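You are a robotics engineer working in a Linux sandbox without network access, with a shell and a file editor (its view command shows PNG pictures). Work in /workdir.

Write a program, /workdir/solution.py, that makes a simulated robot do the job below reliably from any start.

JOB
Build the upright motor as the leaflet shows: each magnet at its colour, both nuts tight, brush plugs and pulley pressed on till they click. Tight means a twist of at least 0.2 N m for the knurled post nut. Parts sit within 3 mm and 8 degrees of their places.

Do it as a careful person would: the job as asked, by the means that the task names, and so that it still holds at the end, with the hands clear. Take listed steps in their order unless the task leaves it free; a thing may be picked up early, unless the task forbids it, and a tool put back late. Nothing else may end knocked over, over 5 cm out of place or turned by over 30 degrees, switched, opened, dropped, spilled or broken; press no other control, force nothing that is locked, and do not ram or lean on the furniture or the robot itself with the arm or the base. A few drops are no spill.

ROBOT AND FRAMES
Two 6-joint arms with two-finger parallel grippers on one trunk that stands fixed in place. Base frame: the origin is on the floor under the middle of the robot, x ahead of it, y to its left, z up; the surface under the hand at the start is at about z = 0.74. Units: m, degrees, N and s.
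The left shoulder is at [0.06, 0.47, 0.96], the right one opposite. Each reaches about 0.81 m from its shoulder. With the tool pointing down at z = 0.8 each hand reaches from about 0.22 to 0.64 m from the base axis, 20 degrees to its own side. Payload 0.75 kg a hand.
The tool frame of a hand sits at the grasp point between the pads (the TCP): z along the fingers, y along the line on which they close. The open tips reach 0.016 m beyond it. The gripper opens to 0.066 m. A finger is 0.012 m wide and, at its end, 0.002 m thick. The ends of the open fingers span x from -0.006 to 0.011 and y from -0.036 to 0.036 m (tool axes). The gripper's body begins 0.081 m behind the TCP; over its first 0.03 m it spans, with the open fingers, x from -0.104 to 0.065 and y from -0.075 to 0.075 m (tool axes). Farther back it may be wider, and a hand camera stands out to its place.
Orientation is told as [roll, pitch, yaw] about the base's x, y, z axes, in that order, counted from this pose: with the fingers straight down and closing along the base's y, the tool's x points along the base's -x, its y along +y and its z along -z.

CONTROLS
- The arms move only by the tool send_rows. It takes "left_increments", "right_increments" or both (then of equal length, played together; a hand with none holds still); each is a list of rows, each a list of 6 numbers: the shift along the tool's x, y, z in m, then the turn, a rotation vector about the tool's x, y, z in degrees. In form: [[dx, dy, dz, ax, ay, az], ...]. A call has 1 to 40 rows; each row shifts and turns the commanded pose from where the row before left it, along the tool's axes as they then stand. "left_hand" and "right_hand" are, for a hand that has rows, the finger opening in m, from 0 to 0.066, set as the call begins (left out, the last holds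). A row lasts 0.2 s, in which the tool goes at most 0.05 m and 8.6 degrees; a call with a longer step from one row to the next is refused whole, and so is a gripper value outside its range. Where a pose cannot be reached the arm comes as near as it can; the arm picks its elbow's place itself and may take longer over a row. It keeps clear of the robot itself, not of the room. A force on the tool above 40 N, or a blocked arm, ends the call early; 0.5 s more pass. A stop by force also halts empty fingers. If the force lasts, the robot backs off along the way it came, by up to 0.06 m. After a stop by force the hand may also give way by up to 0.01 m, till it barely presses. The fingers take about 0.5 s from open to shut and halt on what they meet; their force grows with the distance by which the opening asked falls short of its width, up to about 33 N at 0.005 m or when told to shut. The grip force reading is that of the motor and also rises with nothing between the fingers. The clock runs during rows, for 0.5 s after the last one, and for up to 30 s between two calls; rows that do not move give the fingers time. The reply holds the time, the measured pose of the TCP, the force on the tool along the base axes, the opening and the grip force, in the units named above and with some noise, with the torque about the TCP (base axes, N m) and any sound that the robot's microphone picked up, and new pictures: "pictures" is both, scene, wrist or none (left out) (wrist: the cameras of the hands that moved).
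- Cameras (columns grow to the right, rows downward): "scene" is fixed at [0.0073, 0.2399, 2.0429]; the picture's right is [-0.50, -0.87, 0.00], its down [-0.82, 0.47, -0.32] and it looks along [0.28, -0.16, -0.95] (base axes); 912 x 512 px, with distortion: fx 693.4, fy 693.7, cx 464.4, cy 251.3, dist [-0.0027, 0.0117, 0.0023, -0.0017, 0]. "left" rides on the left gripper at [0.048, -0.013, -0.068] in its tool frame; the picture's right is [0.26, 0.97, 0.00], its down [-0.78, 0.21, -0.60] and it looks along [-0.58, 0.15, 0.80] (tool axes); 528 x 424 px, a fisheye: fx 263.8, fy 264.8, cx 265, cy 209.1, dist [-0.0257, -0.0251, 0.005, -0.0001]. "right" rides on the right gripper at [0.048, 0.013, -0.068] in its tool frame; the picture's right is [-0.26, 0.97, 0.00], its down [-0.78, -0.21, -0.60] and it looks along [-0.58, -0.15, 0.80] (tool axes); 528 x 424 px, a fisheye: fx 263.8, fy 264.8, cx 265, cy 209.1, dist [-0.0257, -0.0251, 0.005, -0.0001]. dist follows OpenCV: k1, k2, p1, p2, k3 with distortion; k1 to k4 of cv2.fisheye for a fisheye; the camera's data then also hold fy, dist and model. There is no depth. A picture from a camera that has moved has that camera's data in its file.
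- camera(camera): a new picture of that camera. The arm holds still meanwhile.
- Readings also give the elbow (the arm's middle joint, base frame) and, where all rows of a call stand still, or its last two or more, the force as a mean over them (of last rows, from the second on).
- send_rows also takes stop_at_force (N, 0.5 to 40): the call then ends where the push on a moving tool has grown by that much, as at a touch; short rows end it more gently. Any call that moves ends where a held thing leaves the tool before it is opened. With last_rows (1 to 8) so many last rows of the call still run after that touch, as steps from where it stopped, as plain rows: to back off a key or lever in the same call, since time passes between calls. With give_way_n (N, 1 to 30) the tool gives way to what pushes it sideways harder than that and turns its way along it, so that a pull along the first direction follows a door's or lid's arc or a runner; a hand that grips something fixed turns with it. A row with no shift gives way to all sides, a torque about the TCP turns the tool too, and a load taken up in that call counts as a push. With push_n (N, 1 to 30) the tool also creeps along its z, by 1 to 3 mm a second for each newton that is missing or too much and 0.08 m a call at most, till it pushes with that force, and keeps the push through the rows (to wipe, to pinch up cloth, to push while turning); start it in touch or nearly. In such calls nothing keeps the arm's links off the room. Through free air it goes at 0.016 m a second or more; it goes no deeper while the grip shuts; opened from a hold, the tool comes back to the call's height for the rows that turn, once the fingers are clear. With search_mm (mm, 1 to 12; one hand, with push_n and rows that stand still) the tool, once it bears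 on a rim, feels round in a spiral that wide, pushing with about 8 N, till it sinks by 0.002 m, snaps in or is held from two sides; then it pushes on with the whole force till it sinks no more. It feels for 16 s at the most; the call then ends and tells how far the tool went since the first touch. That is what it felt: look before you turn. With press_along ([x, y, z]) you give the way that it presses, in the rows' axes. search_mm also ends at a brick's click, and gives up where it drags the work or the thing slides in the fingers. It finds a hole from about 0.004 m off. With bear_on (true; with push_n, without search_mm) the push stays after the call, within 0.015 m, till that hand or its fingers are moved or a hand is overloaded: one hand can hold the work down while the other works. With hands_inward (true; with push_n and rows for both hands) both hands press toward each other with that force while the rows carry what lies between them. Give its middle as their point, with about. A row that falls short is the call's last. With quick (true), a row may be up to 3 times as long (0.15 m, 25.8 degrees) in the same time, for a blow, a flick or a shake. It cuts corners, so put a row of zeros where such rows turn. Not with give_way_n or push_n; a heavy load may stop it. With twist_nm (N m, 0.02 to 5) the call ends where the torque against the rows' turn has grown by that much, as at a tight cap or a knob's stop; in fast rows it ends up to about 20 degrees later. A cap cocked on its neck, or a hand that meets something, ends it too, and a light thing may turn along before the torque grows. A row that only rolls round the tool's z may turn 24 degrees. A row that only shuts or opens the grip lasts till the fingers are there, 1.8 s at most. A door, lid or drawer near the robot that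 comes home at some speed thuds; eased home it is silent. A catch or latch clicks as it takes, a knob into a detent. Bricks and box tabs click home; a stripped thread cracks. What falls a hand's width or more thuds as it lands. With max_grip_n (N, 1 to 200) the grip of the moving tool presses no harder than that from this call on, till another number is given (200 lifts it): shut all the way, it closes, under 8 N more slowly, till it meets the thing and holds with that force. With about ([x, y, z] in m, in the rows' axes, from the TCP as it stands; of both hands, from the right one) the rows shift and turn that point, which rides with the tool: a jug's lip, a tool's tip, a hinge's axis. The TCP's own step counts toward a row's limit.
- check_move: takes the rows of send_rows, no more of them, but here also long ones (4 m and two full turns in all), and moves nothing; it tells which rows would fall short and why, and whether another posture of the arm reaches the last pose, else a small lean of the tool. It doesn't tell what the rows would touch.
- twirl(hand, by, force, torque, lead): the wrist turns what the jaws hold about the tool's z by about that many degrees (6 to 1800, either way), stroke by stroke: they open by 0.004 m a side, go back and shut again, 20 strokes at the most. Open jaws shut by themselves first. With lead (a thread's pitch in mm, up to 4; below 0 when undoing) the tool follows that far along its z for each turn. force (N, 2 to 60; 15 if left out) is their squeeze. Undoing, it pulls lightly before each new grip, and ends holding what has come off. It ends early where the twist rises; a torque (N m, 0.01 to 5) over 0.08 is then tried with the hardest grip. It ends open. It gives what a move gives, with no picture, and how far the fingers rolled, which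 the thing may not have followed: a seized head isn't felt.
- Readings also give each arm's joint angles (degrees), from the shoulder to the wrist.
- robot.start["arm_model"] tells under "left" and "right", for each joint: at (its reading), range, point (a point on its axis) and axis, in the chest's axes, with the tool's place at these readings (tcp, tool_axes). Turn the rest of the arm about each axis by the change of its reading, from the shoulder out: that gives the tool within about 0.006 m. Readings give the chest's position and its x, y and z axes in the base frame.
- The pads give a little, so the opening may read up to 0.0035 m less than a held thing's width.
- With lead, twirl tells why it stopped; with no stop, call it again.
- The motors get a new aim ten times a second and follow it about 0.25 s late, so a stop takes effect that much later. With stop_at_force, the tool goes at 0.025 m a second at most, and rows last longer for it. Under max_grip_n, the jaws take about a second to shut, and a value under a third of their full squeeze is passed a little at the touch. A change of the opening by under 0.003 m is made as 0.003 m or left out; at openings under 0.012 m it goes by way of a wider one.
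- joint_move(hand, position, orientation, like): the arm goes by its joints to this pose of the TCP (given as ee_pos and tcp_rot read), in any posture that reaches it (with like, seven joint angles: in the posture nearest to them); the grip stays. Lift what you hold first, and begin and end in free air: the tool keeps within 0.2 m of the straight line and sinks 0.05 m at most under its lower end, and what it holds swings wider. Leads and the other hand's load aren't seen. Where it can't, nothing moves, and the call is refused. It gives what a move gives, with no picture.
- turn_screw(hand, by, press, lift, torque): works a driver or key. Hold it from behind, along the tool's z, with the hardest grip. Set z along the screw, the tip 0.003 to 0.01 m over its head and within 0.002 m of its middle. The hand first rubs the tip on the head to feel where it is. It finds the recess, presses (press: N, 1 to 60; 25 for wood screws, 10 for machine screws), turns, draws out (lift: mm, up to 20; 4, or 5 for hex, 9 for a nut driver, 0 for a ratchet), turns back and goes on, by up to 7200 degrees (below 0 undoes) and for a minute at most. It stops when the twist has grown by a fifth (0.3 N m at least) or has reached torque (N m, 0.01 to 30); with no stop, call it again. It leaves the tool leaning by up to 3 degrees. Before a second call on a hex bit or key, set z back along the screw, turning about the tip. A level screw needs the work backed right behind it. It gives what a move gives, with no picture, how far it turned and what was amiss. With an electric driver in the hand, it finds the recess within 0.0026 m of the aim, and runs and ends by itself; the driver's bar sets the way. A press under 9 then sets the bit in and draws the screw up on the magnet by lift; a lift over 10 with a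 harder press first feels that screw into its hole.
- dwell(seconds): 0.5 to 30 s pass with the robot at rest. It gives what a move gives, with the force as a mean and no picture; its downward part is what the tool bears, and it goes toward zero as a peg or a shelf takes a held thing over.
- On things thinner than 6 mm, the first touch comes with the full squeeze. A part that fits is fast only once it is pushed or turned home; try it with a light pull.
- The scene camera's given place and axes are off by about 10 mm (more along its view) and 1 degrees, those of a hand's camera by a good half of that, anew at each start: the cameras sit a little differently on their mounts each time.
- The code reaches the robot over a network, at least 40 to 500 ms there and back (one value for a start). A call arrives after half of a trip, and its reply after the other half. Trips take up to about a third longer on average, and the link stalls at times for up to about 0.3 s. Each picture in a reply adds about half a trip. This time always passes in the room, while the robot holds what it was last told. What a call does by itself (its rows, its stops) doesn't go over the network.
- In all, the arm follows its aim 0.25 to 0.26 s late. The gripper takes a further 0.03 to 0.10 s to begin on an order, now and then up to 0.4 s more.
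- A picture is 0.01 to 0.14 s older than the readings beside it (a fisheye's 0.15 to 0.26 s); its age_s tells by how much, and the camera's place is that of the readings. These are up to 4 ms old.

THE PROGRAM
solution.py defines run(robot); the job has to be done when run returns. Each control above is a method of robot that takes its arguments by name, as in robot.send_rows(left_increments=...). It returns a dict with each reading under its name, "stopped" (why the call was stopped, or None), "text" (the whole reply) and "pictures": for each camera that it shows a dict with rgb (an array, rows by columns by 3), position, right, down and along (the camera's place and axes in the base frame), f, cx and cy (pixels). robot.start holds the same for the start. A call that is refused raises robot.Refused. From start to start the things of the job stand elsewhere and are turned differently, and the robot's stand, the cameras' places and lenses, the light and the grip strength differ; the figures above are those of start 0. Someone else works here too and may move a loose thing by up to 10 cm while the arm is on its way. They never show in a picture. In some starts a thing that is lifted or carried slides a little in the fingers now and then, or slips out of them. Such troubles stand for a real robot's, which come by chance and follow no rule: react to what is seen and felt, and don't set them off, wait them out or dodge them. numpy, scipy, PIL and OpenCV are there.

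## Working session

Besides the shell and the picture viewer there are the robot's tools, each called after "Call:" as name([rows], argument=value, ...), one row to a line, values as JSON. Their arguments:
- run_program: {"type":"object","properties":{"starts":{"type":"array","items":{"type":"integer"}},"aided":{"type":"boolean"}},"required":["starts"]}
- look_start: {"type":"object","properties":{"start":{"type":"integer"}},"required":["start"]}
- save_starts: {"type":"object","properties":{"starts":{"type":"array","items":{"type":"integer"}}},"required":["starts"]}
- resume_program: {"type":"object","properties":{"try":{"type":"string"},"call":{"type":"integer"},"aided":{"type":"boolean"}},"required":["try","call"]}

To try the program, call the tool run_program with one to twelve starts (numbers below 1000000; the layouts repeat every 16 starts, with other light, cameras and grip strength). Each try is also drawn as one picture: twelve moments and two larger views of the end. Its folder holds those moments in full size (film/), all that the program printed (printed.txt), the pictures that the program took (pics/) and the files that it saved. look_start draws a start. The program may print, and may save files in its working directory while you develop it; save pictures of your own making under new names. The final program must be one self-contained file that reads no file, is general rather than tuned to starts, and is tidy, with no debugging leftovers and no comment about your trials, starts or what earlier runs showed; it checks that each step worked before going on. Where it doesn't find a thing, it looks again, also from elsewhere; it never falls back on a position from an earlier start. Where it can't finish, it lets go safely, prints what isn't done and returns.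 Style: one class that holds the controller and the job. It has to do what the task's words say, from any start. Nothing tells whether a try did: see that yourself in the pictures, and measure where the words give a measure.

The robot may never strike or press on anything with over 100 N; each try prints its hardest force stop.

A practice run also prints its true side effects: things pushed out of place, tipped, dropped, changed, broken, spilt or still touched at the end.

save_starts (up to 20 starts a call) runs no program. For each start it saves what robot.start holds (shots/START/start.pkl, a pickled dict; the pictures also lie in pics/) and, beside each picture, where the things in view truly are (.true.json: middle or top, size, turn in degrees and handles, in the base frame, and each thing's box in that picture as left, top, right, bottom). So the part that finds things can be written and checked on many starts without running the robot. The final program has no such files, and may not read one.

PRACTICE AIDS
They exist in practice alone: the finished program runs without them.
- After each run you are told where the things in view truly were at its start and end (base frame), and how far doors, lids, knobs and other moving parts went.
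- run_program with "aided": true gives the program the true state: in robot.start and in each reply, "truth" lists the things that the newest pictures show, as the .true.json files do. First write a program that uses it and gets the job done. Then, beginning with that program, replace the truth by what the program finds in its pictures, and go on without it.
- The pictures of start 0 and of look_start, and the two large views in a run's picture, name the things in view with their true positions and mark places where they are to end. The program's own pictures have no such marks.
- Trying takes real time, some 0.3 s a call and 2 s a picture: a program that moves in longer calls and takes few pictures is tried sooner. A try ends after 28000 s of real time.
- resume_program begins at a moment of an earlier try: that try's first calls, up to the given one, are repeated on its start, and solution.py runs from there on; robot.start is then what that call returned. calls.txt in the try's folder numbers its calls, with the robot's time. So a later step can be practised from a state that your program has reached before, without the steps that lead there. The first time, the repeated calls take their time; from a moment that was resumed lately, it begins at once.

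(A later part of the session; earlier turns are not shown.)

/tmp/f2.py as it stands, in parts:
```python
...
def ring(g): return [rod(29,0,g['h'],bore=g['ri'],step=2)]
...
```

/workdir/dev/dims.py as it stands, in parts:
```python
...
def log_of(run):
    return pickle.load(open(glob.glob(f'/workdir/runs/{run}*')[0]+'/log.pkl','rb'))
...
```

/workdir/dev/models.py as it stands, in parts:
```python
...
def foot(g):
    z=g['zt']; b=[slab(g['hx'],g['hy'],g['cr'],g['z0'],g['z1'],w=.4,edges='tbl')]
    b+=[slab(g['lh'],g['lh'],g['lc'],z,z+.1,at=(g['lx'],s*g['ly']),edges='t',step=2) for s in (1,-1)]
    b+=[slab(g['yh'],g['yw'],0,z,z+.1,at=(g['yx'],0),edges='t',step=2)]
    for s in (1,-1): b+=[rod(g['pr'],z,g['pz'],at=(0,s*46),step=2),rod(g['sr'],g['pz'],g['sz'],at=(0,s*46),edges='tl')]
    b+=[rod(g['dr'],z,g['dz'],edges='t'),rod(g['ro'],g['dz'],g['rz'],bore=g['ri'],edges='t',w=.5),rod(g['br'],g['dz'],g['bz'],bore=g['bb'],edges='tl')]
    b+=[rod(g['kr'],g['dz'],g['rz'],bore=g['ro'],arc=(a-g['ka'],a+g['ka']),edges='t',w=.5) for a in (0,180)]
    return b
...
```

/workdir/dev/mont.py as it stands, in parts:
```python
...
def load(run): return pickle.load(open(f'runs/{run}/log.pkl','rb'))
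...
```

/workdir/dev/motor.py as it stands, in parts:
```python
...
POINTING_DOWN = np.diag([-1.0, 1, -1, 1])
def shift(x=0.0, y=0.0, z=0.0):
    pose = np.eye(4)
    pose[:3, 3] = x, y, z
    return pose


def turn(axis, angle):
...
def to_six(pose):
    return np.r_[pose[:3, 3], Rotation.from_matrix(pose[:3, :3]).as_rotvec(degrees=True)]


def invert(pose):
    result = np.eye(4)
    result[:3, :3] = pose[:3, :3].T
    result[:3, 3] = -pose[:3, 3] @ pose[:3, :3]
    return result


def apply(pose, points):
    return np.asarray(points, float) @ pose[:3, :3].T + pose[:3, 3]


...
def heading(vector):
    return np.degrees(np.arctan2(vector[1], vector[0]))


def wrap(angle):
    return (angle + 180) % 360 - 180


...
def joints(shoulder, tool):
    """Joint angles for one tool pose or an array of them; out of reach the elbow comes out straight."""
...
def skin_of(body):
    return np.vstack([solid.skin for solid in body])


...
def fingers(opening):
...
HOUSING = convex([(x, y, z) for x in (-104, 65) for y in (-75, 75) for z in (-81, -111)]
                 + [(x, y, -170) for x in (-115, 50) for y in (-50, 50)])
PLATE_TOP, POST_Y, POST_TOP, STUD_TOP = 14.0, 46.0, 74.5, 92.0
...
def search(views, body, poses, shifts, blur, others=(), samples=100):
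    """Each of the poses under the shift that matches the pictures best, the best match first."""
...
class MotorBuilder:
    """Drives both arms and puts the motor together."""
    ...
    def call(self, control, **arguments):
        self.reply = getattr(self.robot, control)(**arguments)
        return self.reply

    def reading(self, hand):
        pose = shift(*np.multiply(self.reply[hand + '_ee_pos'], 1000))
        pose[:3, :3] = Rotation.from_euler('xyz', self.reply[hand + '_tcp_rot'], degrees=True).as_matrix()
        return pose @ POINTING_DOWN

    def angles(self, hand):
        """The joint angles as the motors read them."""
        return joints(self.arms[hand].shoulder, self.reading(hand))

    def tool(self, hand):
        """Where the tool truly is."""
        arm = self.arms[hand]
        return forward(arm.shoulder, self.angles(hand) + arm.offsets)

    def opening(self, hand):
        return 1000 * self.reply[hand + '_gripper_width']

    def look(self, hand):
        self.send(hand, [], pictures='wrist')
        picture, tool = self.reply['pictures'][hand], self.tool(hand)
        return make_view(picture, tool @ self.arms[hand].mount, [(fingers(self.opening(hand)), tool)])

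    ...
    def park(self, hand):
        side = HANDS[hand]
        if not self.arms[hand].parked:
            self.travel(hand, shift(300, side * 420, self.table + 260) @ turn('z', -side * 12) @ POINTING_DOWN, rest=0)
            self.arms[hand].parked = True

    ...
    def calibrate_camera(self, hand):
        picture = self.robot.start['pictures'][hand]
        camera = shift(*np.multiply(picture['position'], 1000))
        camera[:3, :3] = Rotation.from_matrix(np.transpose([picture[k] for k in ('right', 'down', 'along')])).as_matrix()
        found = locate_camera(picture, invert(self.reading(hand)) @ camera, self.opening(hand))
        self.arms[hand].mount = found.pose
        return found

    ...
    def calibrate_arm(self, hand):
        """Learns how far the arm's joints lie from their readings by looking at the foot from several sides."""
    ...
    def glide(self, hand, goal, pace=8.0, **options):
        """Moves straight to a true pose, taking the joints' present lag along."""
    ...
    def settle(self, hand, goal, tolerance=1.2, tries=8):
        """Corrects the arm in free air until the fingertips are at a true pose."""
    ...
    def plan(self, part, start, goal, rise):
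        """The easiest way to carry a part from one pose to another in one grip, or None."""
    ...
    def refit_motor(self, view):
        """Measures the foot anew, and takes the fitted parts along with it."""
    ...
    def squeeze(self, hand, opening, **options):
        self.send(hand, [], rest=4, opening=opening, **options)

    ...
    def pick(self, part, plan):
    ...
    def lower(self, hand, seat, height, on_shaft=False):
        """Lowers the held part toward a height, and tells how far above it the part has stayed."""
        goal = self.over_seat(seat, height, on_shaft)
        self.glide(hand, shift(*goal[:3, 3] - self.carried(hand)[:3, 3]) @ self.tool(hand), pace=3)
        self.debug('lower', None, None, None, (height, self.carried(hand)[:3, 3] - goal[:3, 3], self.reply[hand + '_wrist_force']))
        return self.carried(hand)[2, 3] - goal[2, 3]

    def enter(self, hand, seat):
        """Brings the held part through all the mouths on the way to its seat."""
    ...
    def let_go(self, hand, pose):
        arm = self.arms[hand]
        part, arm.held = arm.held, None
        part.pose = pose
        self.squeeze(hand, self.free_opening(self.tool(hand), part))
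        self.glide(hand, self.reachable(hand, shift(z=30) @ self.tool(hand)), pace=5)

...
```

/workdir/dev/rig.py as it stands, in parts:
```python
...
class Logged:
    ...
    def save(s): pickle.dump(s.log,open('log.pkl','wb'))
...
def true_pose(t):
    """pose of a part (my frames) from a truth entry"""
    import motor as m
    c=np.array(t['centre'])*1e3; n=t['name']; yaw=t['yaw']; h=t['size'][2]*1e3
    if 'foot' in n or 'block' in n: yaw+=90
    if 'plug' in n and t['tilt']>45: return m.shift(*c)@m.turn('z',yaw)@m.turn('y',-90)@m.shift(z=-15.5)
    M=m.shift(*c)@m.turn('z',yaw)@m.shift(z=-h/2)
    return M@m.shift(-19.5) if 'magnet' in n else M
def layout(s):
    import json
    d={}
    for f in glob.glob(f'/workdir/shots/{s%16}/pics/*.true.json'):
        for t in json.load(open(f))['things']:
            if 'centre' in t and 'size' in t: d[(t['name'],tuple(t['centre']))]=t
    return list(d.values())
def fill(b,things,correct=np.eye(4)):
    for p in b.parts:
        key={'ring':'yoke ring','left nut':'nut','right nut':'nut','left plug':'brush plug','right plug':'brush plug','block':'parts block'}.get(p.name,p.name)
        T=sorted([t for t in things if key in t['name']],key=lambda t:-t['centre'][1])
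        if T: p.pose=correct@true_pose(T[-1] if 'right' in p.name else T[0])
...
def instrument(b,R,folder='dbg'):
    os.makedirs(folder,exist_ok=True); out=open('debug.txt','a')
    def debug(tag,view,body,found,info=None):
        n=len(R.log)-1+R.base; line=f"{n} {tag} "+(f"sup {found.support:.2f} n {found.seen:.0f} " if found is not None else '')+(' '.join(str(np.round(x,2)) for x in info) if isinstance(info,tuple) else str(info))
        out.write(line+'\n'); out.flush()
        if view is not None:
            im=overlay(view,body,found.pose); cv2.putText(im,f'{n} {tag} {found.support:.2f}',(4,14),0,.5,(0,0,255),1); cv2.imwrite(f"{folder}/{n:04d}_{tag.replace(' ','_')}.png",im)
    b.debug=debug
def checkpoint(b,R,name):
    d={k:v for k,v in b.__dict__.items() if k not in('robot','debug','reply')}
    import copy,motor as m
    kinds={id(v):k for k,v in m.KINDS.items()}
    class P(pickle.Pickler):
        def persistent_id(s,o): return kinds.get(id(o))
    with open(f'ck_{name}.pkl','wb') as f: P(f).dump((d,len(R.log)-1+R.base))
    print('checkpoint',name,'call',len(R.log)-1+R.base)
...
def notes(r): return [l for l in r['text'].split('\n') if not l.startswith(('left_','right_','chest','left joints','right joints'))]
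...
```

Call:
run_program(starts=[0], aided=true)

```text
start 0: the program crashed; ended at 531 s after 214 calls; force stops 0; side effects: none; picture: runs/021_start0/film.png
truly, at the start (base frame, m): steel yoke ring middle [0.431, 0.235, 0.756], turned 164.0 degrees; red magnet middle [0.285, 0.132, 0.759], turned 174.0 degrees; blue magnet middle [0.29, 0.217, 0.759], turned -110.0 degrees; copper armature middle [0.4, -0.154, 0.789], turned 65.0 degrees; white thrust collar middle [0.383, -0.1, 0.744], turned -161.0 degrees; brown bearing bridge middle [0.582, 0.254, 0.744], turned -86.0 degrees; knurled post nut middle [0.24, -0.024, 0.746], turned -50.0 degrees; knurled post nut middle [0.289, -0.122, 0.746], turned 43.0 degrees; black brush plug middle [0.552, 0.074, 0.746], turned 16.0 degrees; black brush plug middle [0.405, -0.055, 0.746], turned 123.0 degrees; yellow drive pulley middle [0.454, -0.106, 0.746], turned -49.0 degrees; motor foot middle [0.4, 0.06, 0.786], turned -90.0 degrees; blue mailer right inner wall middle [0.377, 0.386, 0.741], turned to 0.0 degrees (shut 90.0, open 0.0); drilled parts block middle [0.535, -0.04, 0.751], turned -90.0 degrees; blue mailer right wall top middle [0.377, 0.42, 0.741], turned to 0.0 degrees (shut 90.0, open 0.0); blue mailer right outer wall middle [0.377, 0.455, 0.741], turned to 0.0 degrees (shut 90.0, open 0.0)
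truly, at the end (base frame, m): steel yoke ring middle [0.399, 0.061, 0.77], turned 131.0 degrees; red magnet middle [0.399, 0.079, 0.776], turned 89.0 degrees; blue magnet middle [0.399, 0.043, 0.776], turned -89.0 degrees; copper armature middle [0.399, 0.061, 0.804], turned 45.0 degrees; white thrust collar middle [0.399, 0.061, 0.81], turned -86.0 degrees; brown bearing bridge middle [0.4, 0.062, 0.819], turned -90.0 degrees; knurled post nut middle [0.24, -0.024, 0.746], turned -50.0 degrees; knurled post nut middle [0.289, -0.122, 0.746], turned 43.0 degrees; black brush plug middle [0.552, 0.074, 0.746], turned 16.0 degrees; black brush plug middle [0.405, -0.055, 0.746], turned 123.0 degrees; yellow drive pulley middle [0.454, -0.106, 0.746], turned -49.0 degrees; motor foot middle [0.399, 0.061, 0.786], turned -90.0 degrees; drilled parts block middle [0.535, -0.04, 0.751], turned -90.0 degrees; yellow panel plug middle [0.54, -0.502, 0.746], turned -90.0 degrees; blue mailer right inner wall middle [0.377, 0.386, 0.741], turned to 0.0 degrees (shut 90.0, open 0.0)
truly, parts that move: blue mailer right inner wall turns from 90 (shut) to 0 (open) degrees: 0 at the start, 0 to 0 on the way, 0 at the end; blue mailer right wall top turns from 90 (shut) to 0 (open) degrees: 0 at the start, 0 to 0 on the way, 0 at the end; blue mailer right outer wall turns from 90 (shut) to 0 (open) degrees: 0 at the start, 0 to 0 on the way, 0 at the end; blue mailer right front ear turns from 90 (shut) to 0 (open) degrees: -0 at the start, -0 to -0 on the way, -0 at the end; blue mailer right back ear turns from 90 (shut) to 0 (open) degrees: 0 at the start, 0 to 0 on the way, 0 at the end; blue mailer right lid wing turns from 90 (shut) to 0 (open) degrees: 0 at the start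, 0 to 0 on the way, 0 at the end
checkpoint cal call 38
ring left 0 0.0
checkpoint ring call 58
red magnet left 0 2.8
checkpoint red magnet call 83
blue magnet left 0 2.9
checkpoint blue magnet call 108
armature right 20 1.9
checkpoint armature call 138
collar right 20 4.9
checkpoint collar call 169
bridge left 5 0.4
checkpoint bridge call 199
left nut left 0 0.2
Traceback (most recent call last):
  File "solution.py", line 18, in run
    b.pick(p,pl); b.enter(h,seat)
    ~~~~~~^^^^^^
  File "/workdir/dev/motor.py", line 948, in pick
    self.glide(hand, shift(z=25) @ self.tool(hand), pace=4)
    ~~~~~~~~~~^^^^^^^^^^^^^^^^^^^^^^^^^^^^^^^^^^^^^^^^^^^^^
  File "/workdir/dev/motor.py", line 716, in glide
    return self.send(hand, [forward(arm.shoulder, q + lag) for q in path], **options)
           ~~~~~~~~~^^^^^^^^^^^^^^^^^^^^^^^^^^^^^^^^^^^^^^^^^^^^^^^^^^^^^^^^^^^^^^^^^
  File "/workdir/dev/motor.py", line 611, in send
    raise Mishap(f'the {part.name} slipped out of the fingers')
motor.Mishap: the left nut slipped out of the fingers
```

```bash
cd /workdir; awk '$1>=58' runs/021_start0/debug.txt | cut -c1-110; tail -4 runs/021_start0/calls.txt | cut -c1-200
```

```text
58 foot sup 0.74 n 513 [-0.09 -0.34  0.08  0.    0.    0.02]
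58 placed sup 0.88 n 194 [ 0.31 -0.18 -1.36 -0.6   0.47 -0.  ]
58 red magnet ------
60 rest sup 0.78 n 107 [ 0.31  0.43  0.89  0.   -0.   -2.21]
62 rest sup 0.84 n 116 [ 0.76 -0.49 -1.36 -0.   -0.    1.78]
65 at grasp [-0.67 -0.85 -0.91  0.17 -0.28  0.35]
66 shut 35.5 32.6
68 held sup 0.94 n 101 [-1.02 -0.8   1.81 -0.12  0.1  -0.44]
73 held sup 0.81 n 103 [ 0.49 -0.06 -1.27  0.35  0.16 -0.13]
73 foot sup 0.85 n 281 [-0.55  0.26 -0.69  0.   -0.03 -0.03]
76 held sup 0.78 n 102 [ 0.18 -0.08 -0.23 -0.41 -0.05 -0.11]
76 foot sup 0.84 n 287 [ 0.05 -0.13  0.1  -0.    0.01  0.02]
77 peck 45.77 [0. 0.] [ 0.12 -0.53 -4.09] [ 1.  -1.   1.7]
78 lower 25.6 [-0.34  0.23 -0.64] [ 0.4 -1.6  2. ]
79 peck 22.87 [0. 0.] [-0.22  0.53 -4.81] [ 1.  -1.2  1.4]
80 lower 13.0 [0.42 0.15 3.08] [ 2.3 -2.5  8.8]
83 foot sup 0.78 n 406 [-0.52  0.83  0.58  0.   -0.    0.18]
83 placed sup 0.88 n 73 [-1.7  -0.56 -0.01  0.05  0.3  -0.05]
83 blue magnet ------
85 rest sup 0.83 n 130 [-0.81 -1.33 -1.15  0.   -0.    0.48]
87 rest sup 0.74 n 149 [ 0.08 -0.44 -0.85  0.   -0.    0.04]
88 at grasp [-0.05 -0.7   0.84 -0.01  0.05 -0.34]
89 shut 35.5 32.6
91 held sup 0.83 n 144 [ 0.48 -1.08 -0.33  0.22 -0.14  0.1 ]
97 held sup 0.88 n 144 [-0.44  0.08  0.7   0.16  0.54 -0.46]
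97 foot sup 0.75 n 384 [-0.04  0.15 -0.46 -0.03  0.01  0.03]
101 held sup 0.88 n 144 [ 0.17 -0.01 -0.22 -0.01 -0.17  0.08]
101 foot sup 0.75 n 391 [ 0.07 -0.23  0.07  0.    0.    0.01]
102 peck 45.96 [0. 0.] [ 0.35 -0.15 -2.88] [ 1.  -1.2  1.3]
103 lower 25.6 [0.15 0.13 1.02] [0.2 0.3 2.8]
104 peck 23.06 [0. 0.] [ 0.67 -0.07 -4.16] [-0.4 -0.1  1.4]
105 lower 13.0 [ 0.96 -0.68  4.74] [ 1.4 -2.  11.6]
108 foot sup 0.78 n 440 [-0.02 -0.01  0.24  0.01  0.01 -0.14]
108 placed sup 0.74 n 114 [ 0.27 -1.21 -0.81  0.43  0.09  4.66]
108 armature ------
112 rest sup 0.78 n 291 [-0.32  1.57 -0.77 -0.   -0.    0.  ]
115 rest sup 0.78 n 318 [-0.28 -0.07  0.26 -0.   -0.    0.  ]
119 unsettled [-2.32 -0.24 -0.63  0.11  0.01 -0.46]
119 at grasp [-0.54 -0.23  0.28  0.2   0.33 -0.46]
120 shut 35.0 32.6
122 held sup 0.81 n 336 [-0.68 -0.31 -0.83  0.59  0.19 -0.39]
126 held sup 0.86 n 336 [ 0.08  0.05 -0.07 -0.04 -0.02  0.02]
126 foot sup 0.80 n 279 [ 0.14  1.64 -0.2  -0.03 -0.02  0.24]
129 held sup 0.87 n 335 [-0.03 -0.    0.06 -0.04 -0.02 -0.1 ]
129 foot sup 0.84 n 279 [ 0.08  0.18 -0.04  0.    0.    0.07]
130 peck 42.47 [0. 0.] [-0.62  0.24 -3.76] [1.2 1.4 1.1]
131 lower 26 [-1.51 -0.44 -1.99] [-1.8 -1.2  0.1]
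132 peck 23.47 [0. 0.] [ 0.59 -0.28 -1.11] [-1.3 -0.8  4.2]
133 peck 23.47 [-0.3  0.3] [ 0.11  0.29 -0.96] [-0.6 -0.4  4.6]
134 peck 23.47 [-0.6 -0.9] [-0.22 -2.4  -3.68] [-0.3 -0.4  1. ]
135 lower 11.4 [0.56 1.28 3.81] [-2.9 -3.4  5. ]
138 foot sup 0.81 n 313 [ 0.25 -0.05  0.57 -0.04 -0.01 -0.02]
138 placed sup 0.79 n 307 [-1.03 -0.22  1.1  -0.43 -0.93 -0.  ]
138 shaft sup 0.78 n 304 [ 0.18 -0.05  0.61  1.33 -0.75 -0.  ]
138 collar ------
141 rest sup 0.82 n 114 [ 1.16 -1.16 -0.13  0.    0.   -0.  ]
147 rest sup 0.77 n 118 [ 1.88  0.02 -0.96  0.    0.    0.  ]
151 unsettled [-1.17 -2.39 -2.72  0.45 -0.47 -0.46]
151 at grasp [-0.55 -1.07 -2.94 -0.08 -0.07  0.26]
152 shut 13.0 32.7
154 held sup 0.82 n 78 [-0.57 -3.74 -2.1  -0.19  4.55 -0.51]
160 held sup 0.84 n 76 [-0.63 -0.21  1.07  0.28  0.19 -0.37]
160 foot sup 0.86 n 210 [-0.62 -0.37 -0.91  0.05 -0.01 -0.25]
160 shaft sup 0.78 n 275 [ 0.16  0.04  0.17 -0.48  0.19  0.  ]
162 held sup 0.92 n 76 [-0.15 -0.08  0.31  0.22 -0.08 -0.21]
162 foot sup 0.86 n 213 [ 0.29  0.02  0.    0.   -0.    0.06]
162 shaft sup 0.76 n 279 [ 0.19  0.03  0.18 -0.43  0.13 -0.  ]
163 peck 112.64 [0. 0.] [-0.52  0.78 -4.43] [0.4 1.3 2.1]
164 lower 102.5 [-1.11  0.26  0.49] [0.2 0.8 1.6]
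165 peck 99.64 [0. 0.] [ 0.54 -0.46 -5.23] [1.2 2.1 1.7]
166 lower 63.4 [ 1.17 -0.11  3.47] [-0.5 -0.3  5. ]
169 foot sup 0.83 n 290 [ 0.18  0.26  0.84 -0.05  0.02  0.26]
169 placed sup 0.83 n 74 [ 0.21  0.58 -0.05  0.3  -0.61 -0.  ]
169 shaft sup 0.77 n 243 [-0.17  0.07 -0.44  0.63 -0.42 -0.  ]
169 bridge ------
174 rest sup 0.95 n 229 [0.34 0.33 1.54 0.   0.   0.04]
177 rest sup 0.96 n 223 [ 0.41 -0.17  0.32  0.    0.   -0.03]
179 at grasp [-0.22 -0.42  0.43 -0.41  0.14  0.24]
180 shut 27.4 33.1
182 held sup 0.93 n 211 [-0.1  -1.5   0.01  0.62  0.34  0.17]
188 held sup 0.92 n 209 [-0.07  0.02  4.16  0.34 -0.16  0.1 ]
188 foot sup 0.85 n 123 [-0.55 -1.02 -1.03  0.05 -0.01 -0.11]
188 shaft sup 0.00 n 0 [-0.17  0.07 -0.44  0.63 -0.42 -0.  ]
190 held sup 0.90 n 209 [ 0.03 -0.01 -0.07  0.25  0.03 -0.03]
190 foot sup 0.89 n 117 [-0.21 -0.29  0.    0.    0.    0.01]
190 shaft sup 0.00 n 0 [-0.17  0.07 -0.44  0.63 -0.42 -0.  ]
191 peck 112.45 [0. 0.] [ 1.07 -0.56 -2.28] [ 0.8 -0.4  1.7]
192 lower 102.5 [-0.52 -1.05 -0.18] [ 1.3 -0.2  2.2]
193 peck 99.45 [0. 0.] [-0.64 -0.74 -3.87] [ 0.9 -0.4  1.3]
194 lower 95.0 [-0.74 -0.14 -0.07] [ 1.1 -1.2  2.4]
195 peck 91.95 [0. 0.] [ 0.76  0.2  -4.9 ] [ 0.4 -0.7  2.9]
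196 lower 72.0 [0.63 0.03 3.  ] [ 2.1 -1.1  8.9]
199 foot sup 0.82 n 194 [ 0.3  -0.07  0.4   0.   -0.    0.02]
199 placed sup 0.93 n 241 [-0.65  0.35  0.23 -1.19  0.54  0.12]
199 left nut ------
201 rest sup 0.90 n 138 [ 0.79 -1.66 -1.04  0.   -0.   -0.  ]
207 unsettled [  1.99  -1.38 -15.53   0.11   0.02   0.05]
208 rest sup 0.90 n 141 [ 0.08  0.13  0.78  0.   -0.    0.  ]
212 unsettled [  1.92  -1.15 -31.75   0.22  -0.09   0.34]
212 at grasp [  2.03  -1.07 -31.65   0.22  -0.09   0.34]
213 shut 0.0 25.8
211 525.6 s send_rows
212 526.5 s send_rows
213 528.5 s send_rows
214 530.9 s send_rows
```

```bash
cd /workdir && cat > /tmp/t.py <<'EOF'
from dims import *
L=log_of('021')
for n in (200,202,203,207,209,210,212):
    r=L[n]['r']; print(n,r['left_ee_pos'],r['left_tcp_rot'],r['left_joint angles'],r['left_wrist_force'],notes(r)[1:],r['stopped'],r['right_ee_pos'],len(L[n]['kw']['left_increments']),np.sum(L[n]['kw']['left_increments'],0))
L=log_of('019')
for n in (190,197,198):
    r=L[n-169]['r']; print(n,r['left_ee_pos'],r['left_tcp_rot'],r['left_joint angles'],r['left_wrist_force'],notes(r)[1:],r['stopped'])
EOF
./py /tmp/t.py; ls runs/021_start0/film
```

```text
200 [0.2398, -0.0322, 0.7985] [2.8, -2.3, -66.2] [71.4, 45.5, 0.0, 70.1, -3.3, 62.3, 6.8] [0.5, -1.4, 2.5] [] None [0.3085, -0.4234, 1.0015] 25 [ -0.05  -0.17   0.06   0.37   3.45 -24.54]
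202 [0.24, -0.0319, 0.7963] [2.8, -2.3, -66.2] [71.4, 45.7, 0.0, 70.2, -3.4, 62.2, 6.7] [0.8, -0.3, 1.8] ["left hand out of reach, approached as far as the arm can: row 1 (row 1: the arm would meet the robot's body; short by 0.005 m and 0.0 degrees)"] None [0.3085, -0.4234, 1.0015] 5 [ 0.   -0.    0.03  0.52  0.47  0.31]
203 [0.2372, -0.0308, 0.7896] [2.5, -1.6, -66.2] [71.5, 46.4, 0.0, 70.3, -3.0, 62.0, 6.7] [0.1, 1.3, 2.8] ["left hand out of reach, approached as far as the arm can: row 5 (row 5: the arm would meet the robot's body; short by 0.003 m and 0.0 degrees)"] None [0.3085, -0.4235, 1.0016] 9 [ 0.   -0.    0.02  0.4   0.37  0.22]
207 [0.2342, -0.032, 0.7878] [2.2, -1.9, -66.8] [71.7, 46.4, 0.0, 70.6, -2.6, 61.4, 6.1] [0.5, -2.9, 0.6] ["left hand out of reach, approached as far as the arm can: row 5 (row 5: the arm would meet the robot's body; short by 0.001 m and 0.0 degrees)"] None [0.3085, -0.4235, 1.0016] 9 [ 0.    0.    0.01 -0.07 -0.02 -0.01]
209 [0.2347, -0.0321, 0.7875] [2.1, -2.0, -66.8] [71.7, 46.4, 0.0, 70.7, -2.6, 61.2, 6.1] [0.7, -1.4, 0.8] ["left hand out of reach, approached as far as the arm can: row 2 (row 2: the arm would meet the robot's body; short by 0.003 m and 0.0 degrees)"] None [0.3085, -0.4235, 1.0016] 10 [ 0.    0.    0.03 -0.14  0.1  -0.24]
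210 [0.2347, -0.032, 0.7873] [2.1, -1.9, -66.8] [71.7, 46.4, 0.0, 70.7, -2.6, 61.2, 6.1] [-0.2, -1.9, 0.9] ["left hand out of reach, approached as far as the arm can: row 1 (row 1: the arm would meet the robot's body; short by 0.006 m and 0.0 degrees)"] None [0.3085, -0.4235, 1.0016] 9 [ 0.01  0.    0.03 -0.1   0.16 -0.18]
212 [0.2346, -0.0318, 0.7871] [2.1, -1.9, -66.8] [71.7, 46.5, 0.0, 70.7, -2.6, 61.2, 6.1] [0.3, 0.0, 1.2] ["left hand out of reach, approached as far as the arm can: row 1 (row 1: the arm would meet the robot's body; short by 0.008 m and 0.0 degrees)"] None [0.3085, -0.4235, 1.0016] 9 [ 0.01  0.    0.02 -0.07  0.08 -0.16]
190 [0.244, -0.036, 0.7968] [3.1, -2.4, -66.6] [71.2, 46.6, 0.0, 68.4, -3.7, 62.9, 6.3] [0.9, -1.4, 1.9] [] None
197 [0.2365, -0.0338, 0.7721] [2.2, -1.8, -66.6] [71.6, 48.5, 0.0, 69.8, -2.7, 60.2, 6.3] [-0.6, 2.2, 1.8] [] None
198 [0.2361, -0.034, 0.7607] [2.2, -1.8, -66.6] [71.6, 49.8, 0.0, 69.8, -2.7, 58.9, 6.3] [0.5, -1.2, 1.9] ["left hand out of reach, approached as far as the arm can: row 4 (row 4: the arm would meet the robot's body; short by 0.004 m and 0.0 degrees)"] None
00_0s.png
01_28s.png
02_55s.png
03_72s.png
04_102s.png
05_133s.png
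06_180s.png
07_230s.png
08_295s.png
09_354s.png
10_445s.png
11_531s.png
```

```bash
cd /workdir
cat > solution.py <<'EOF'
import sys,re; sys.path.insert(0,'/workdir/dev')
from rig import *
from motor import *
def run(robot):
    R=Logged(robot); b=MotorBuilder(R); instrument(b,R)
    try:
        h='left'; out=[]
        b.park('right')
        for w in (66,36,10):
            b.squeeze(h,w)
            for y,yaw,lean in [(100,0,0),(100,-45,0),(100,-90,0),(100,-135,0),(100,45,0),(100,-60,25),(100,-60,-25),(100,0,-25),(100,0,25),(-30,-60,0),(250,-60,0),(100,-90,45)]:
                for z in (757,790):
                    poses=[shift(330,y,900),shift(330,y,z)]+[shift(x,y,z) for x in range(310,160,-4)]
                    poses=[P@turn('z',yaw)@turn('y',-lean)@POINTING_DOWN for P in poses]
                    rows=[(to_six(invert(a)@c)/[1000,1000,1000,1,1,1]).tolist() for a,c in zip([b.arms[h].command]+poses,poses)]
                    r=R.check_move(left_increments=rows); out.append((w,y,yaw,lean,z,poses,r['text']))
        pickle.dump(out,open('guard.pkl','wb')); print(out[0][-1][:600])
        b.squeeze(h,66)
        b.calibrate_camera(h); b.arms['right'].mount=np.eye(4); b.calibrate_arm(h)
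        T=layout(0); fill(b,T,b.foot@invert(true_pose([t for t in T if 'foot' in t['name']][0])))
        b.parts[5].mouths=b.parts[5].mouths[2:]
        for p in b.parts[5:7]:
            pl=b.plan(p,p.pose,shift(z=3)@b.foot@p.seat,30); h=pl.hand; print(p.name,h,pl.lean,round(pl.cost,1))
            if 'nut' in p.name: pl.grip=shift(0,0,5)@POINTING_DOWN@shift(-.5,0,-16); b.free_opening=lambda *a:33
            seat=invert(b.foot)@shift(z=-3)@pl.goal
            b.pick(p,pl); b.enter(h,seat)
            if 'nut' in p.name: break
            b.lower(h,seat,seat[2,3]-3)
            b.let_go(h,b.foot@seat); p.fitted=True
        b.lower(h,seat,84); checkpoint(b,R,'nut on')
        def tr(r): return [(t['name'][:8],t['centre'],t['yaw']) for t in r.get('truth',[]) if ('nut' in t['name'] or 'foot' in t['name']) and abs(t['centre'][1]-.06)<.06]
        b.look(h); print(tr(b.reply)); b.arms[h].held=None
        for k in range(6):
            r=b.call('twirl',hand=h,by=720,force=12,lead=1.0,torque=0.3); print(notes(r),r['stopped'],r[h+'_torque'],to_six(invert(b.foot)@b.tool(h)))
            print(tr(R.camera(camera=h)))
            if 'twist' in r['text'] or 'tight' in r['text']: break
    finally: R.save()
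EOF
```

```text
(no output)
```

Call:
run_program(starts=[0], aided=true)

```text
start 0: the program crashed; ended at 157 s after 130 calls; force stops 0; side effects: e2 nut0 is still touched; picture: runs/022_start0/film.png
truly, at the start (base frame, m): steel yoke ring middle [0.431, 0.235, 0.756], turned 164.0 degrees; red magnet middle [0.285, 0.132, 0.759], turned 174.0 degrees; blue magnet middle [0.29, 0.217, 0.759], turned -110.0 degrees; copper armature middle [0.4, -0.154, 0.789], turned 65.0 degrees; white thrust collar middle [0.383, -0.1, 0.744], turned -161.0 degrees; brown bearing bridge middle [0.582, 0.254, 0.744], turned -86.0 degrees; knurled post nut middle [0.24, -0.024, 0.746], turned -50.0 degrees; knurled post nut middle [0.289, -0.122, 0.746], turned 43.0 degrees; black brush plug middle [0.552, 0.074, 0.746], turned 16.0 degrees; black brush plug middle [0.405, -0.055, 0.746], turned 123.0 degrees; yellow drive pulley middle [0.454, -0.106, 0.746], turned -49.0 degrees; motor foot middle [0.4, 0.06, 0.786], turned -90.0 degrees; blue mailer right inner wall middle [0.377, 0.386, 0.741], turned to 0.0 degrees (shut 90.0, open 0.0); drilled parts block middle [0.535, -0.04, 0.751], turned -90.0 degrees; blue mailer right wall top middle [0.377, 0.42, 0.741], turned to 0.0 degrees (shut 90.0, open 0.0); blue mailer right outer wall middle [0.377, 0.455, 0.741], turned to 0.0 degrees (shut 90.0, open 0.0)
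truly, at the end (base frame, m): steel yoke ring middle [0.431, 0.235, 0.756], turned 164.0 degrees; red magnet middle [0.285, 0.132, 0.759], turned 174.0 degrees; blue magnet middle [0.29, 0.217, 0.759], turned -110.0 degrees; copper armature middle [0.4, -0.154, 0.789], turned 65.0 degrees; white thrust collar middle [0.383, -0.1, 0.744], turned -161.0 degrees; brown bearing bridge middle [0.4, 0.061, 0.819], turned -90.0 degrees; knurled post nut middle [0.4, 0.106, 0.835], turned -30.0 degrees; knurled post nut middle [0.289, -0.122, 0.746], turned 43.0 degrees; black brush plug middle [0.405, -0.055, 0.746], turned 123.0 degrees; yellow drive pulley middle [0.454, -0.106, 0.746], turned -49.0 degrees; motor foot middle [0.4, 0.06, 0.786], turned -90.0 degrees; drilled parts block middle [0.535, -0.04, 0.751], turned -90.0 degrees; blue mailer right inner wall middle [0.377, 0.386, 0.741], turned to 0.0 degrees (shut 90.0, open 0.0); blue mailer right wall top middle [0.377, 0.42, 0.741], turned to 0.0 degrees (shut 90.0, open 0.0); leaflet middle [0.753, 0.083, 0.873], turned -84.0 degrees; yellow panel plug middle [0.54, -0.502, 0.746], turned -90.0 degrees
truly, parts that move: blue mailer right inner wall turns from 90 (shut) to 0 (open) degrees: 0 at the start, 0 to 0 on the way, 0 at the end; blue mailer right wall top turns from 90 (shut) to 0 (open) degrees: 0 at the start, 0 to 0 on the way, 0 at the end; blue mailer right outer wall turns from 90 (shut) to 0 (open) degrees: 0 at the start, 0 to 0 on the way, 0 at the end; blue mailer right lid wing turns from 90 (shut) to 0 (open) degrees: 0 at the start, 0 to 0 on the way, 0 at the end; blue mailer right back ear turns from 90 (shut) to 0 (open) degrees: 0 at the start, 0 to 0 on the way, 0 at the end
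left hand would fall short: row 24, 25, 26, 27, 28, 29, 30, 31, 32, 33, 34, 35, 36, 37, 38, 39, 40 (row 24: the arm would meet the robot's body; short by 0.004 m and 0.0 degrees; no clear posture reaches the last pose from here)
bridge left 5 0.4
left nut left 0 0.2
Traceback (most recent call last):
  File "solution.py", line 30, in run
    b.lower(h,seat,84); checkpoint(b,R,'nut on')
                        ~~~~~~~~~~^^^^^^^^^^^^^^
  File "/workdir/dev/rig.py", line 57, in checkpoint
    with open(f'ck_{name}.pkl','wb') as f: P(f).dump((d,len(R.log)-1+R.base))
                                           ~~~~~~~~~^^^^^^^^^^^^^^^^^^^^^^^^^
AttributeError: Can't get local object 'run.<locals>.<lambda>'
```

```bash
cd /workdir && tail -5 runs/022_start0/debug.txt; cat > solution.py <<'EOF'
import sys,re; sys.path.insert(0,'/workdir/dev')
from rig import *
def run(robot):
    R=Logged(robot); h='left'
    def tr(r): return [(t['name'][:8],t['centre'],t['yaw']) for t in r.get('truth',[]) if ('nut' in t['name'] or 'foot' in t['name']) and abs(t['centre'][1]-.06)<.06]
    try:
        print(tr(R.camera(camera=h)),R.start[h+'_ee_pos'])
        for k in range(6):
            r=R.twirl(hand=h,by=720,force=12,lead=1.0,torque=0.3); print(notes(r),r['stopped'],r[h+'_torque'],r[h+'_ee_pos'],r[h+'_wrist_force'],r[h+'_joint angles'][-1])
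            print(tr(R.camera(camera=h)))
            if 'twist' in r['text'] or 'tight' in r['text']: break
    finally: R.save()
EOF
cat > /tmp/t.py <<'EOF'
from dims import *
import re
D=pickle.load(open('/workdir/runs/022_start0/guard.pkl','rb'))
for w,y,yaw,lean,z,poses,text in D:
    m=re.search(r'row (\d+)',text); 
    if not m: print(w,y,yaw,lean,z,'free'); continue
    P=poses[int(m.group(1))-1]; why=re.search(r'\(row \d+: ([^;]*)',text).group(1)
    pts=apply(P,skin_of(fingers(w))); H=apply(P,HOUSING.skin)
    if z==757 or w==66: print(w,y,yaw,lean,z,'x',P[0,3],why[-12:],'finger min x',pts[:,0].min().round(),'tip',pts[pts[:,2]<pts[:,2].min()+12,0].min().round(),'housing',H[H[:,0].argmin()][[0,2]].round())
EOF
./py /tmp/t.py
```

```text
127 foot sup 0.87 n 288 [ 0.26  0.56  0.06  0.    0.01 -0.13]
128 held sup 0.87 n 110 [ 0.13 -0.01 -0.25 -0.03  0.61  0.02]
128 foot sup 0.87 n 289 [-0.06  0.23 -0.01 -0.    0.    0.12]
129 peck 92.08 [0. 0.] [ 0.8  -0.18 -4.2 ] [-0.2 -0.6  4.8]
130 lower 84 [ 0.72 -0.14  3.8 ] [-0.5 -0.3 11. ]
66 100 0 0 757 x 226.0 robot's body finger min x 192.0 tip 218.0 housing [161. 838.]
66 100 0 0 790 x 190.0 robot's body finger min x 156.0 tip 182.0 housing [125. 871.]
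66 100 -45 0 757 x 230.0 robot's body finger min x 153.0 tip 199.0 housing [131. 838.]
66 100 -45 0 790 x 222.0 robot's body finger min x 145.0 tip 191.0 housing [123. 871.]
66 100 -90 0 757 x 234.0 robot's body finger min x 152.0 tip 199.0 housing [159. 838.]
66 100 -90 0 790 x 226.0 robot's body finger min x 144.0 tip 191.0 housing [151. 871.]
66 100 -135 0 757 x 230.0 robot's body finger min x 148.0 tip 204.0 housing [103. 838.]
66 100 -135 0 790 x 226.0 robot's body finger min x 144.0 tip 200.0 housing [ 99. 871.]
66 100 45 0 757 x 230.0 robot's body finger min x 153.0 tip 199.0 housing [131. 838.]
66 100 45 0 790 x 222.0 robot's body finger min x 145.0 tip 191.0 housing [123. 871.]
66 100 -60 25 757 x 258.0 robot's body finger min x 162.0 tip 227.0 housing [140. 830.]
66 100 -60 25 790 x 246.0 robot's body finger min x 150.0 tip 215.0 housing [128. 863.]
66 100 -60 -25 757 x 222.0 robot's body finger min x 156.0 tip 184.0 housing [145. 858.]
66 100 -60 -25 790 x 218.0 robot's body finger min x 152.0 tip 180.0 housing [141. 891.]
66 100 0 -25 757 x 178.0 robot's body finger min x 164.0 tip 164.0 housing [153. 858.]
66 100 0 -25 790 x 182.0 robot's body finger min x 168.0 tip 168.0 housing [157. 891.]
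66 100 0 25 757 x 262.0 robot's body finger min x 204.0 tip 261.0 housing [145. 890.]
66 100 0 25 790 x 214.0 robot's body finger min x 156.0 tip 213.0 housing [ 97. 923.]
66 -30 -60 0 757 x 234.0 robot's body finger min x 152.0 tip 199.0 housing [137. 838.]
66 -30 -60 0 790 x 230.0 robot's body finger min x 148.0 tip 195.0 housing [133. 871.]
66 250 -60 0 757 x 242.0 robot's body finger min x 160.0 tip 207.0 housing [145. 838.]
66 250 -60 0 790 x 230.0 robot's body finger min x 148.0 tip 195.0 housing [133. 871.]
66 100 -90 45 757 x 246.0 robot's body finger min x 164.0 tip 211.0 housing [171. 888.]
66 100 -90 45 790 x 242.0 robot's body finger min x 160.0 tip 207.0 housing [167. 921.]
36 100 0 0 757 x 226.0 robot's body finger min x 192.0 tip 218.0 housing [161. 838.]
36 100 -45 0 757 x 218.0 robot's body finger min x 152.0 tip 198.0 housing [119. 838.]
36 100 -90 0 757 x 234.0 robot's body finger min x 167.0 tip 214.0 housing [159. 838.]
36 100 -135 0 757 x 230.0 robot's body finger min x 158.0 tip 215.0 housing [103. 838.]
36 100 45 0 757 x 226.0 robot's body finger min x 160.0 tip 206.0 housing [127. 838.]
36 100 -60 25 757 x 258.0 robot's body finger min x 175.0 tip 240.0 housing [140. 830.]
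36 100 -60 -25 757 x 222.0 robot's body finger min x 169.0 tip 197.0 housing [145. 858.]
36 100 0 -25 757 x 178.0 robot's body finger min x 164.0 tip 164.0 housing [153. 858.]
36 100 0 25 757 x 262.0 robot's body finger min x 204.0 tip 261.0 housing [145. 890.]
36 -30 -60 0 757 x 222.0 robot's body finger min x 153.0 tip 200.0 housing [125. 838.]
36 250 -60 0 757 x 242.0 robot's body finger min x 173.0 tip 220.0 housing [145. 838.]
36 100 -90 45 757 x 246.0 robot's body finger min x 179.0 tip 226.0 housing [171. 888.]
10 100 0 0 757 x 226.0 robot's body finger min x 192.0 tip 218.0 housing [161. 838.]
10 100 -45 0 757 x 218.0 robot's body finger min x 161.0 tip 207.0 housing [119. 838.]
10 100 -90 0 757 x 234.0 robot's body finger min x 180.0 tip 227.0 housing [159. 838.]
10 100 -135 0 757 x 230.0 robot's body finger min x 167.0 tip 224.0 housing [103. 838.]
10 100 45 0 757 x 226.0 robot's body finger min x 169.0 tip 215.0 housing [127. 838.]
10 100 -60 25 757 x 258.0 robot's body finger min x 186.0 tip 251.0 housing [140. 830.]
10 100 -60 -25 757 x 222.0 robot's body finger min x 180.0 tip 209.0 housing [145. 858.]
10 100 0 -25 757 x 178.0 robot's body finger min x 164.0 tip 164.0 housing [153. 858.]
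10 100 0 25 757 x 262.0 robot's body finger min x 204.0 tip 261.0 housing [145. 890.]
10 -30 -60 0 757 x 210.0 robot's body finger min x 152.0 tip 200.0 housing [113. 838.]
10 250 -60 0 757 x 242.0 robot's body finger min x 184.0 tip 232.0 housing [145. 838.]
10 100 -90 45 757 x 246.0 robot's body finger min x 192.0 tip 239.0 housing [171. 888.]
```

Call:
resume_program(try="022_start0", call=130, aided=true)

```text
start 0: the program ran to its end; ended at 285 s after 5 calls; force stops 0; side effects: none; picture: runs/023_start0/film.png
truly, at the start (base frame, m): steel yoke ring middle [0.431, 0.235, 0.756], turned 164.0 degrees; red magnet middle [0.285, 0.132, 0.759], turned 174.0 degrees; blue magnet middle [0.29, 0.217, 0.759], turned -110.0 degrees; copper armature middle [0.4, -0.154, 0.789], turned 65.0 degrees; white thrust collar middle [0.383, -0.1, 0.744], turned -161.0 degrees; brown bearing bridge middle [0.582, 0.254, 0.744], turned -86.0 degrees; knurled post nut middle [0.24, -0.024, 0.746], turned -50.0 degrees; knurled post nut middle [0.289, -0.122, 0.746], turned 43.0 degrees; black brush plug middle [0.552, 0.074, 0.746], turned 16.0 degrees; black brush plug middle [0.405, -0.055, 0.746], turned 123.0 degrees; yellow drive pulley middle [0.454, -0.106, 0.746], turned -49.0 degrees; motor foot middle [0.4, 0.06, 0.786], turned -90.0 degrees; blue mailer right inner wall middle [0.377, 0.386, 0.741], turned to 0.0 degrees (shut 90.0, open 0.0); drilled parts block middle [0.535, -0.04, 0.751], turned -90.0 degrees; blue mailer right wall top middle [0.377, 0.42, 0.741], turned to 0.0 degrees (shut 90.0, open 0.0); blue mailer right outer wall middle [0.377, 0.455, 0.741], turned to 0.0 degrees (shut 90.0, open 0.0)
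truly, at the end (base frame, m): steel yoke ring middle [0.431, 0.235, 0.756], turned 164.0 degrees; red magnet middle [0.285, 0.132, 0.759], turned 174.0 degrees; blue magnet middle [0.29, 0.217, 0.759], turned -110.0 degrees; copper armature middle [0.4, -0.154, 0.789], turned 65.0 degrees; white thrust collar middle [0.383, -0.1, 0.744], turned -161.0 degrees; brown bearing bridge middle [0.395, 0.061, 0.819], turned -103.0 degrees; knurled post nut middle [0.405, 0.105, 0.835], turned 124.0 degrees; knurled post nut middle [0.289, -0.122, 0.746], turned 43.0 degrees; black brush plug middle [0.552, 0.074, 0.746], turned 16.0 degrees; black brush plug middle [0.405, -0.055, 0.746], turned 123.0 degrees; yellow drive pulley middle [0.454, -0.106, 0.746], turned -49.0 degrees; motor foot middle [0.395, 0.06, 0.786], turned -103.0 degrees; drilled parts block middle [0.535, -0.04, 0.751], turned -90.0 degrees; blue mailer right inner wall middle [0.377, 0.386, 0.741], turned to 0.0 degrees (shut 90.0, open 0.0); blue mailer right wall top middle [0.377, 0.42, 0.741], turned to 0.0 degrees (shut 90.0, open 0.0); leaflet middle [0.753, 0.083, 0.873], turned -84.0 degrees
truly, parts that move: blue mailer right inner wall turns from 90 (shut) to 0 (open) degrees: 0 at the start, 0 to 0 on the way, 0 at the end; blue mailer right wall top turns from 90 (shut) to 0 (open) degrees: 0 at the start, 0 to 0 on the way, 0 at the end; blue mailer right outer wall turns from 90 (shut) to 0 (open) degrees: 0 at the start, 0 to 0 on the way, 0 at the end; blue mailer right lid wing turns from 90 (shut) to 0 (open) degrees: 0 at the start, 0 to 0 on the way, 0 at the end; blue mailer right back ear turns from 90 (shut) to 0 (open) degrees: 0 at the start, 0 to 0 on the way, 0 at the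 end
[('knurled ', [0.4, 0.106, 0.835], -30.0), ('motor fo', [0.4, 0.06, 0.786], -90.0)] [0.3991, 0.0997, 0.8494]
['time_s: 194.6', 'fingers rolled: 153.0', 'strokes: 5', 'stopped: the arm has no room for the strokes'] the arm has no room for the strokes [-0.17, 0.04, -0.04] [0.3965, 0.1023, 0.8502] [0.2, 2.1, -0.4] -175.4
[('knurled ', [0.4, 0.106, 0.835], 179.0), ('motor fo', [0.4, 0.06, 0.786], -90.0)]
['time_s: 284.8', 'fingers rolled: 7.0', 'strokes: 5', 'stopped: the twist at the wrist rose to the torque asked for'] the twist at the wrist rose to the torque asked for [0.01, 0.07, -0.01] [0.4026, 0.0972, 0.8321] [1.3, -1.0, 0.4] -66.5
[('knurled ', [0.405, 0.105, 0.835], 124.0), ('motor fo', [0.395, 0.06, 0.786], -103.0)]
```

```bash
cd /workdir
cat > /tmp/t.py <<'EOF'
from dims import *
import re
D=pickle.load(open('/workdir/runs/022_start0/guard.pkl','rb'))
def pts(w): return np.vstack([skin_of(fingers(w)),[(x,y,-78) for x in(-22,22) for y in(-78,78)],[(x,y,z) for x,z in((76,-58),(76,-105),(-104,-81)) for y in(-25,25)]])
for X0,Z0 in((158,850),(160,860),(162,875)):
    E=[]
    for w,y,yaw,lean,z,poses,text in D:
        P=poses[int(re.search(r'row (\d+)',text).group(1))-1]; q=apply(P,pts(w))
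        E.append((-np.min(q[q[:,2]<Z0,0]-X0),w,y,yaw,lean,z))
    E=np.array(E); print(X0,Z0,np.percentile(E[:,0],[0,10,50,90,100])); print(E[np.argsort(E[:,0])[:4]])
for s in range(16):
    print(s,[(t['name'].split()[-1],t['centre'][:2],t['yaw']) for t in layout(s) if t['centre'][0]<.275 and abs(t['centre'][1])<.4 and 'mailer' not in t['name']],[ (t['centre'],t['yaw']) for t in layout(s) if 'leaflet'==t['name']][:1])
EOF
./py /tmp/t.py
cat > solution.py <<'EOF'
import sys,re; sys.path.insert(0,'/workdir/dev')
from rig import *
from motor import *
def run(robot):
    R=Logged(robot); b=MotorBuilder(R); instrument(b,R)
    try:
        h='left'; b.park('right'); arm=b.arms[h]
        b.calibrate_camera(h); b.arms['right'].mount=np.eye(4); b.calibrate_arm(h)
        T=layout(0); fill(b,T,b.foot@invert(true_pose([t for t in T if 'foot' in t['name']][0])))
        b.parts[5].mouths=b.parts[5].mouths[2:]
        for p in b.parts[5:7]:
            pl=b.plan(p,p.pose,shift(z=3)@b.foot@p.seat,30); h=pl.hand
            if 'nut' in p.name: pl.grip=shift(0,0,5)@POINTING_DOWN@shift(-2,0,-16); b.free_opening=lambda *a:33
            seat=invert(b.foot)@shift(z=-3)@pl.goal
            b.pick(p,pl); b.enter(h,seat)
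            if 'nut' in p.name: del b.free_opening
            b.lower(h,seat,max(seat[2,3]-3,86*('nut' in p.name)))
            b.let_go(h,b.foot@seat); p.fitted=True
        checkpoint(b,R,'nut on')
        def tr(): return [(t['name'][:3],t['centre'],t['yaw']) for t in b.reply.get('truth',[]) if ('nut' in t['name'] or 'foot' in t['name']) and abs(t['centre'][1]-.06)<.06]
        def stance(lean):
            at=apply(b.foot,[0,POST_Y,91]); return shift(*at)@turn('z',heading(at-arm.shoulder))@turn('y',-lean)@POINTING_DOWN@shift(0,0,-13.5)
        def roll(a,step,wait,**o):
            n=int(np.ceil(abs(a)/step)); r=b.call('send_rows',**{h+'_increments':[[0]*6]*wait+[[0,0,0,0,0,a/n]]*n+[[0]*6]},**o)
            arm.command=b.reading(h) if r['stopped'] else arm.command@turn('z',a); return r
        def tw(): return round(float(np.dot(b.reply[h+'_torque'],b.reading(h)[:3,2])),3), round(float(wrap(joints(arm.shoulder,arm.command)[5]-b.angles(h)[5])),2)
        b.glide(h,shift(z=20)@stance(6),opening=36); b.refit_motor(b.look(h)); b.glide(h,stance(6)); b.settle(h,stance(6),1.0)
        print(b.reply["left joints allow a turn about the tool's z of"],b.angles(h))
        roll(-100,20,0)
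        for k in range(14):
            r=roll(200,20,6,**{h+'_hand':0,'max_grip_n':4}); t=tw(); w=b.opening(h); f=r[h+'_finger_force']
            r2=roll(-200,20,3,**{h+'_hand':.036},pictures='wrist'); print(k,t,w,f,notes(r)[1:],r['stopped'],tw(),tr(),to_six(invert(stance(6)@turn('z',-100))@b.tool(h))[:3])
        checkpoint(b,R,'run down')
    finally: R.save()
EOF
```

```text
158 850 [-10.    -6.     5.69  27.33  44.  ]
[[-10.    36.   100.   -90.    45.   757.  ]
 [-10.    10.   100.   -90.    45.   757.  ]
 [ -9.87  36.   100.     0.   -25.   790.  ]
 [ -9.87  66.   100.     0.   -25.   790.  ]]
160 860 [-8.   -4.    7.69 29.42 59.25]
[[ -8.    36.   100.   -90.    45.   757.  ]
 [ -8.    10.   100.   -90.    45.   757.  ]
 [ -7.87  36.   100.     0.   -25.   790.  ]
 [ -7.87  66.   100.     0.   -25.   790.  ]]
162 875 [-6.   -1.45 16.72 41.72 61.25]
[[ -6.  36. 100. -90.  45. 757.]
 [ -6.  10. 100. -90.  45. 757.]
 [ -2.  36. 100. -90.  45. 790.]
 [ -2.  66. 100. -90.  45. 757.]]
0 [('nut', [0.24, -0.024], -50.0)] []
1 [] []
2 [] []
3 [] []
4 [] []
5 [] []
6 [('nut', [0.245, 0.004], -140.0)] []
7 [] []
8 [('nut', [0.273, -0.207], -55.0), ('nut', [0.255, -0.136], -110.0)] []
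9 [] []
10 [('magnet', [0.262, 0.144], 158.0)] []
11 [] []
12 [] []
13 [] []
14 [('nut', [0.25, -0.129], 21.0)] [([0.739, -0.09, 0.873], -93.0)]
15 [] []
```

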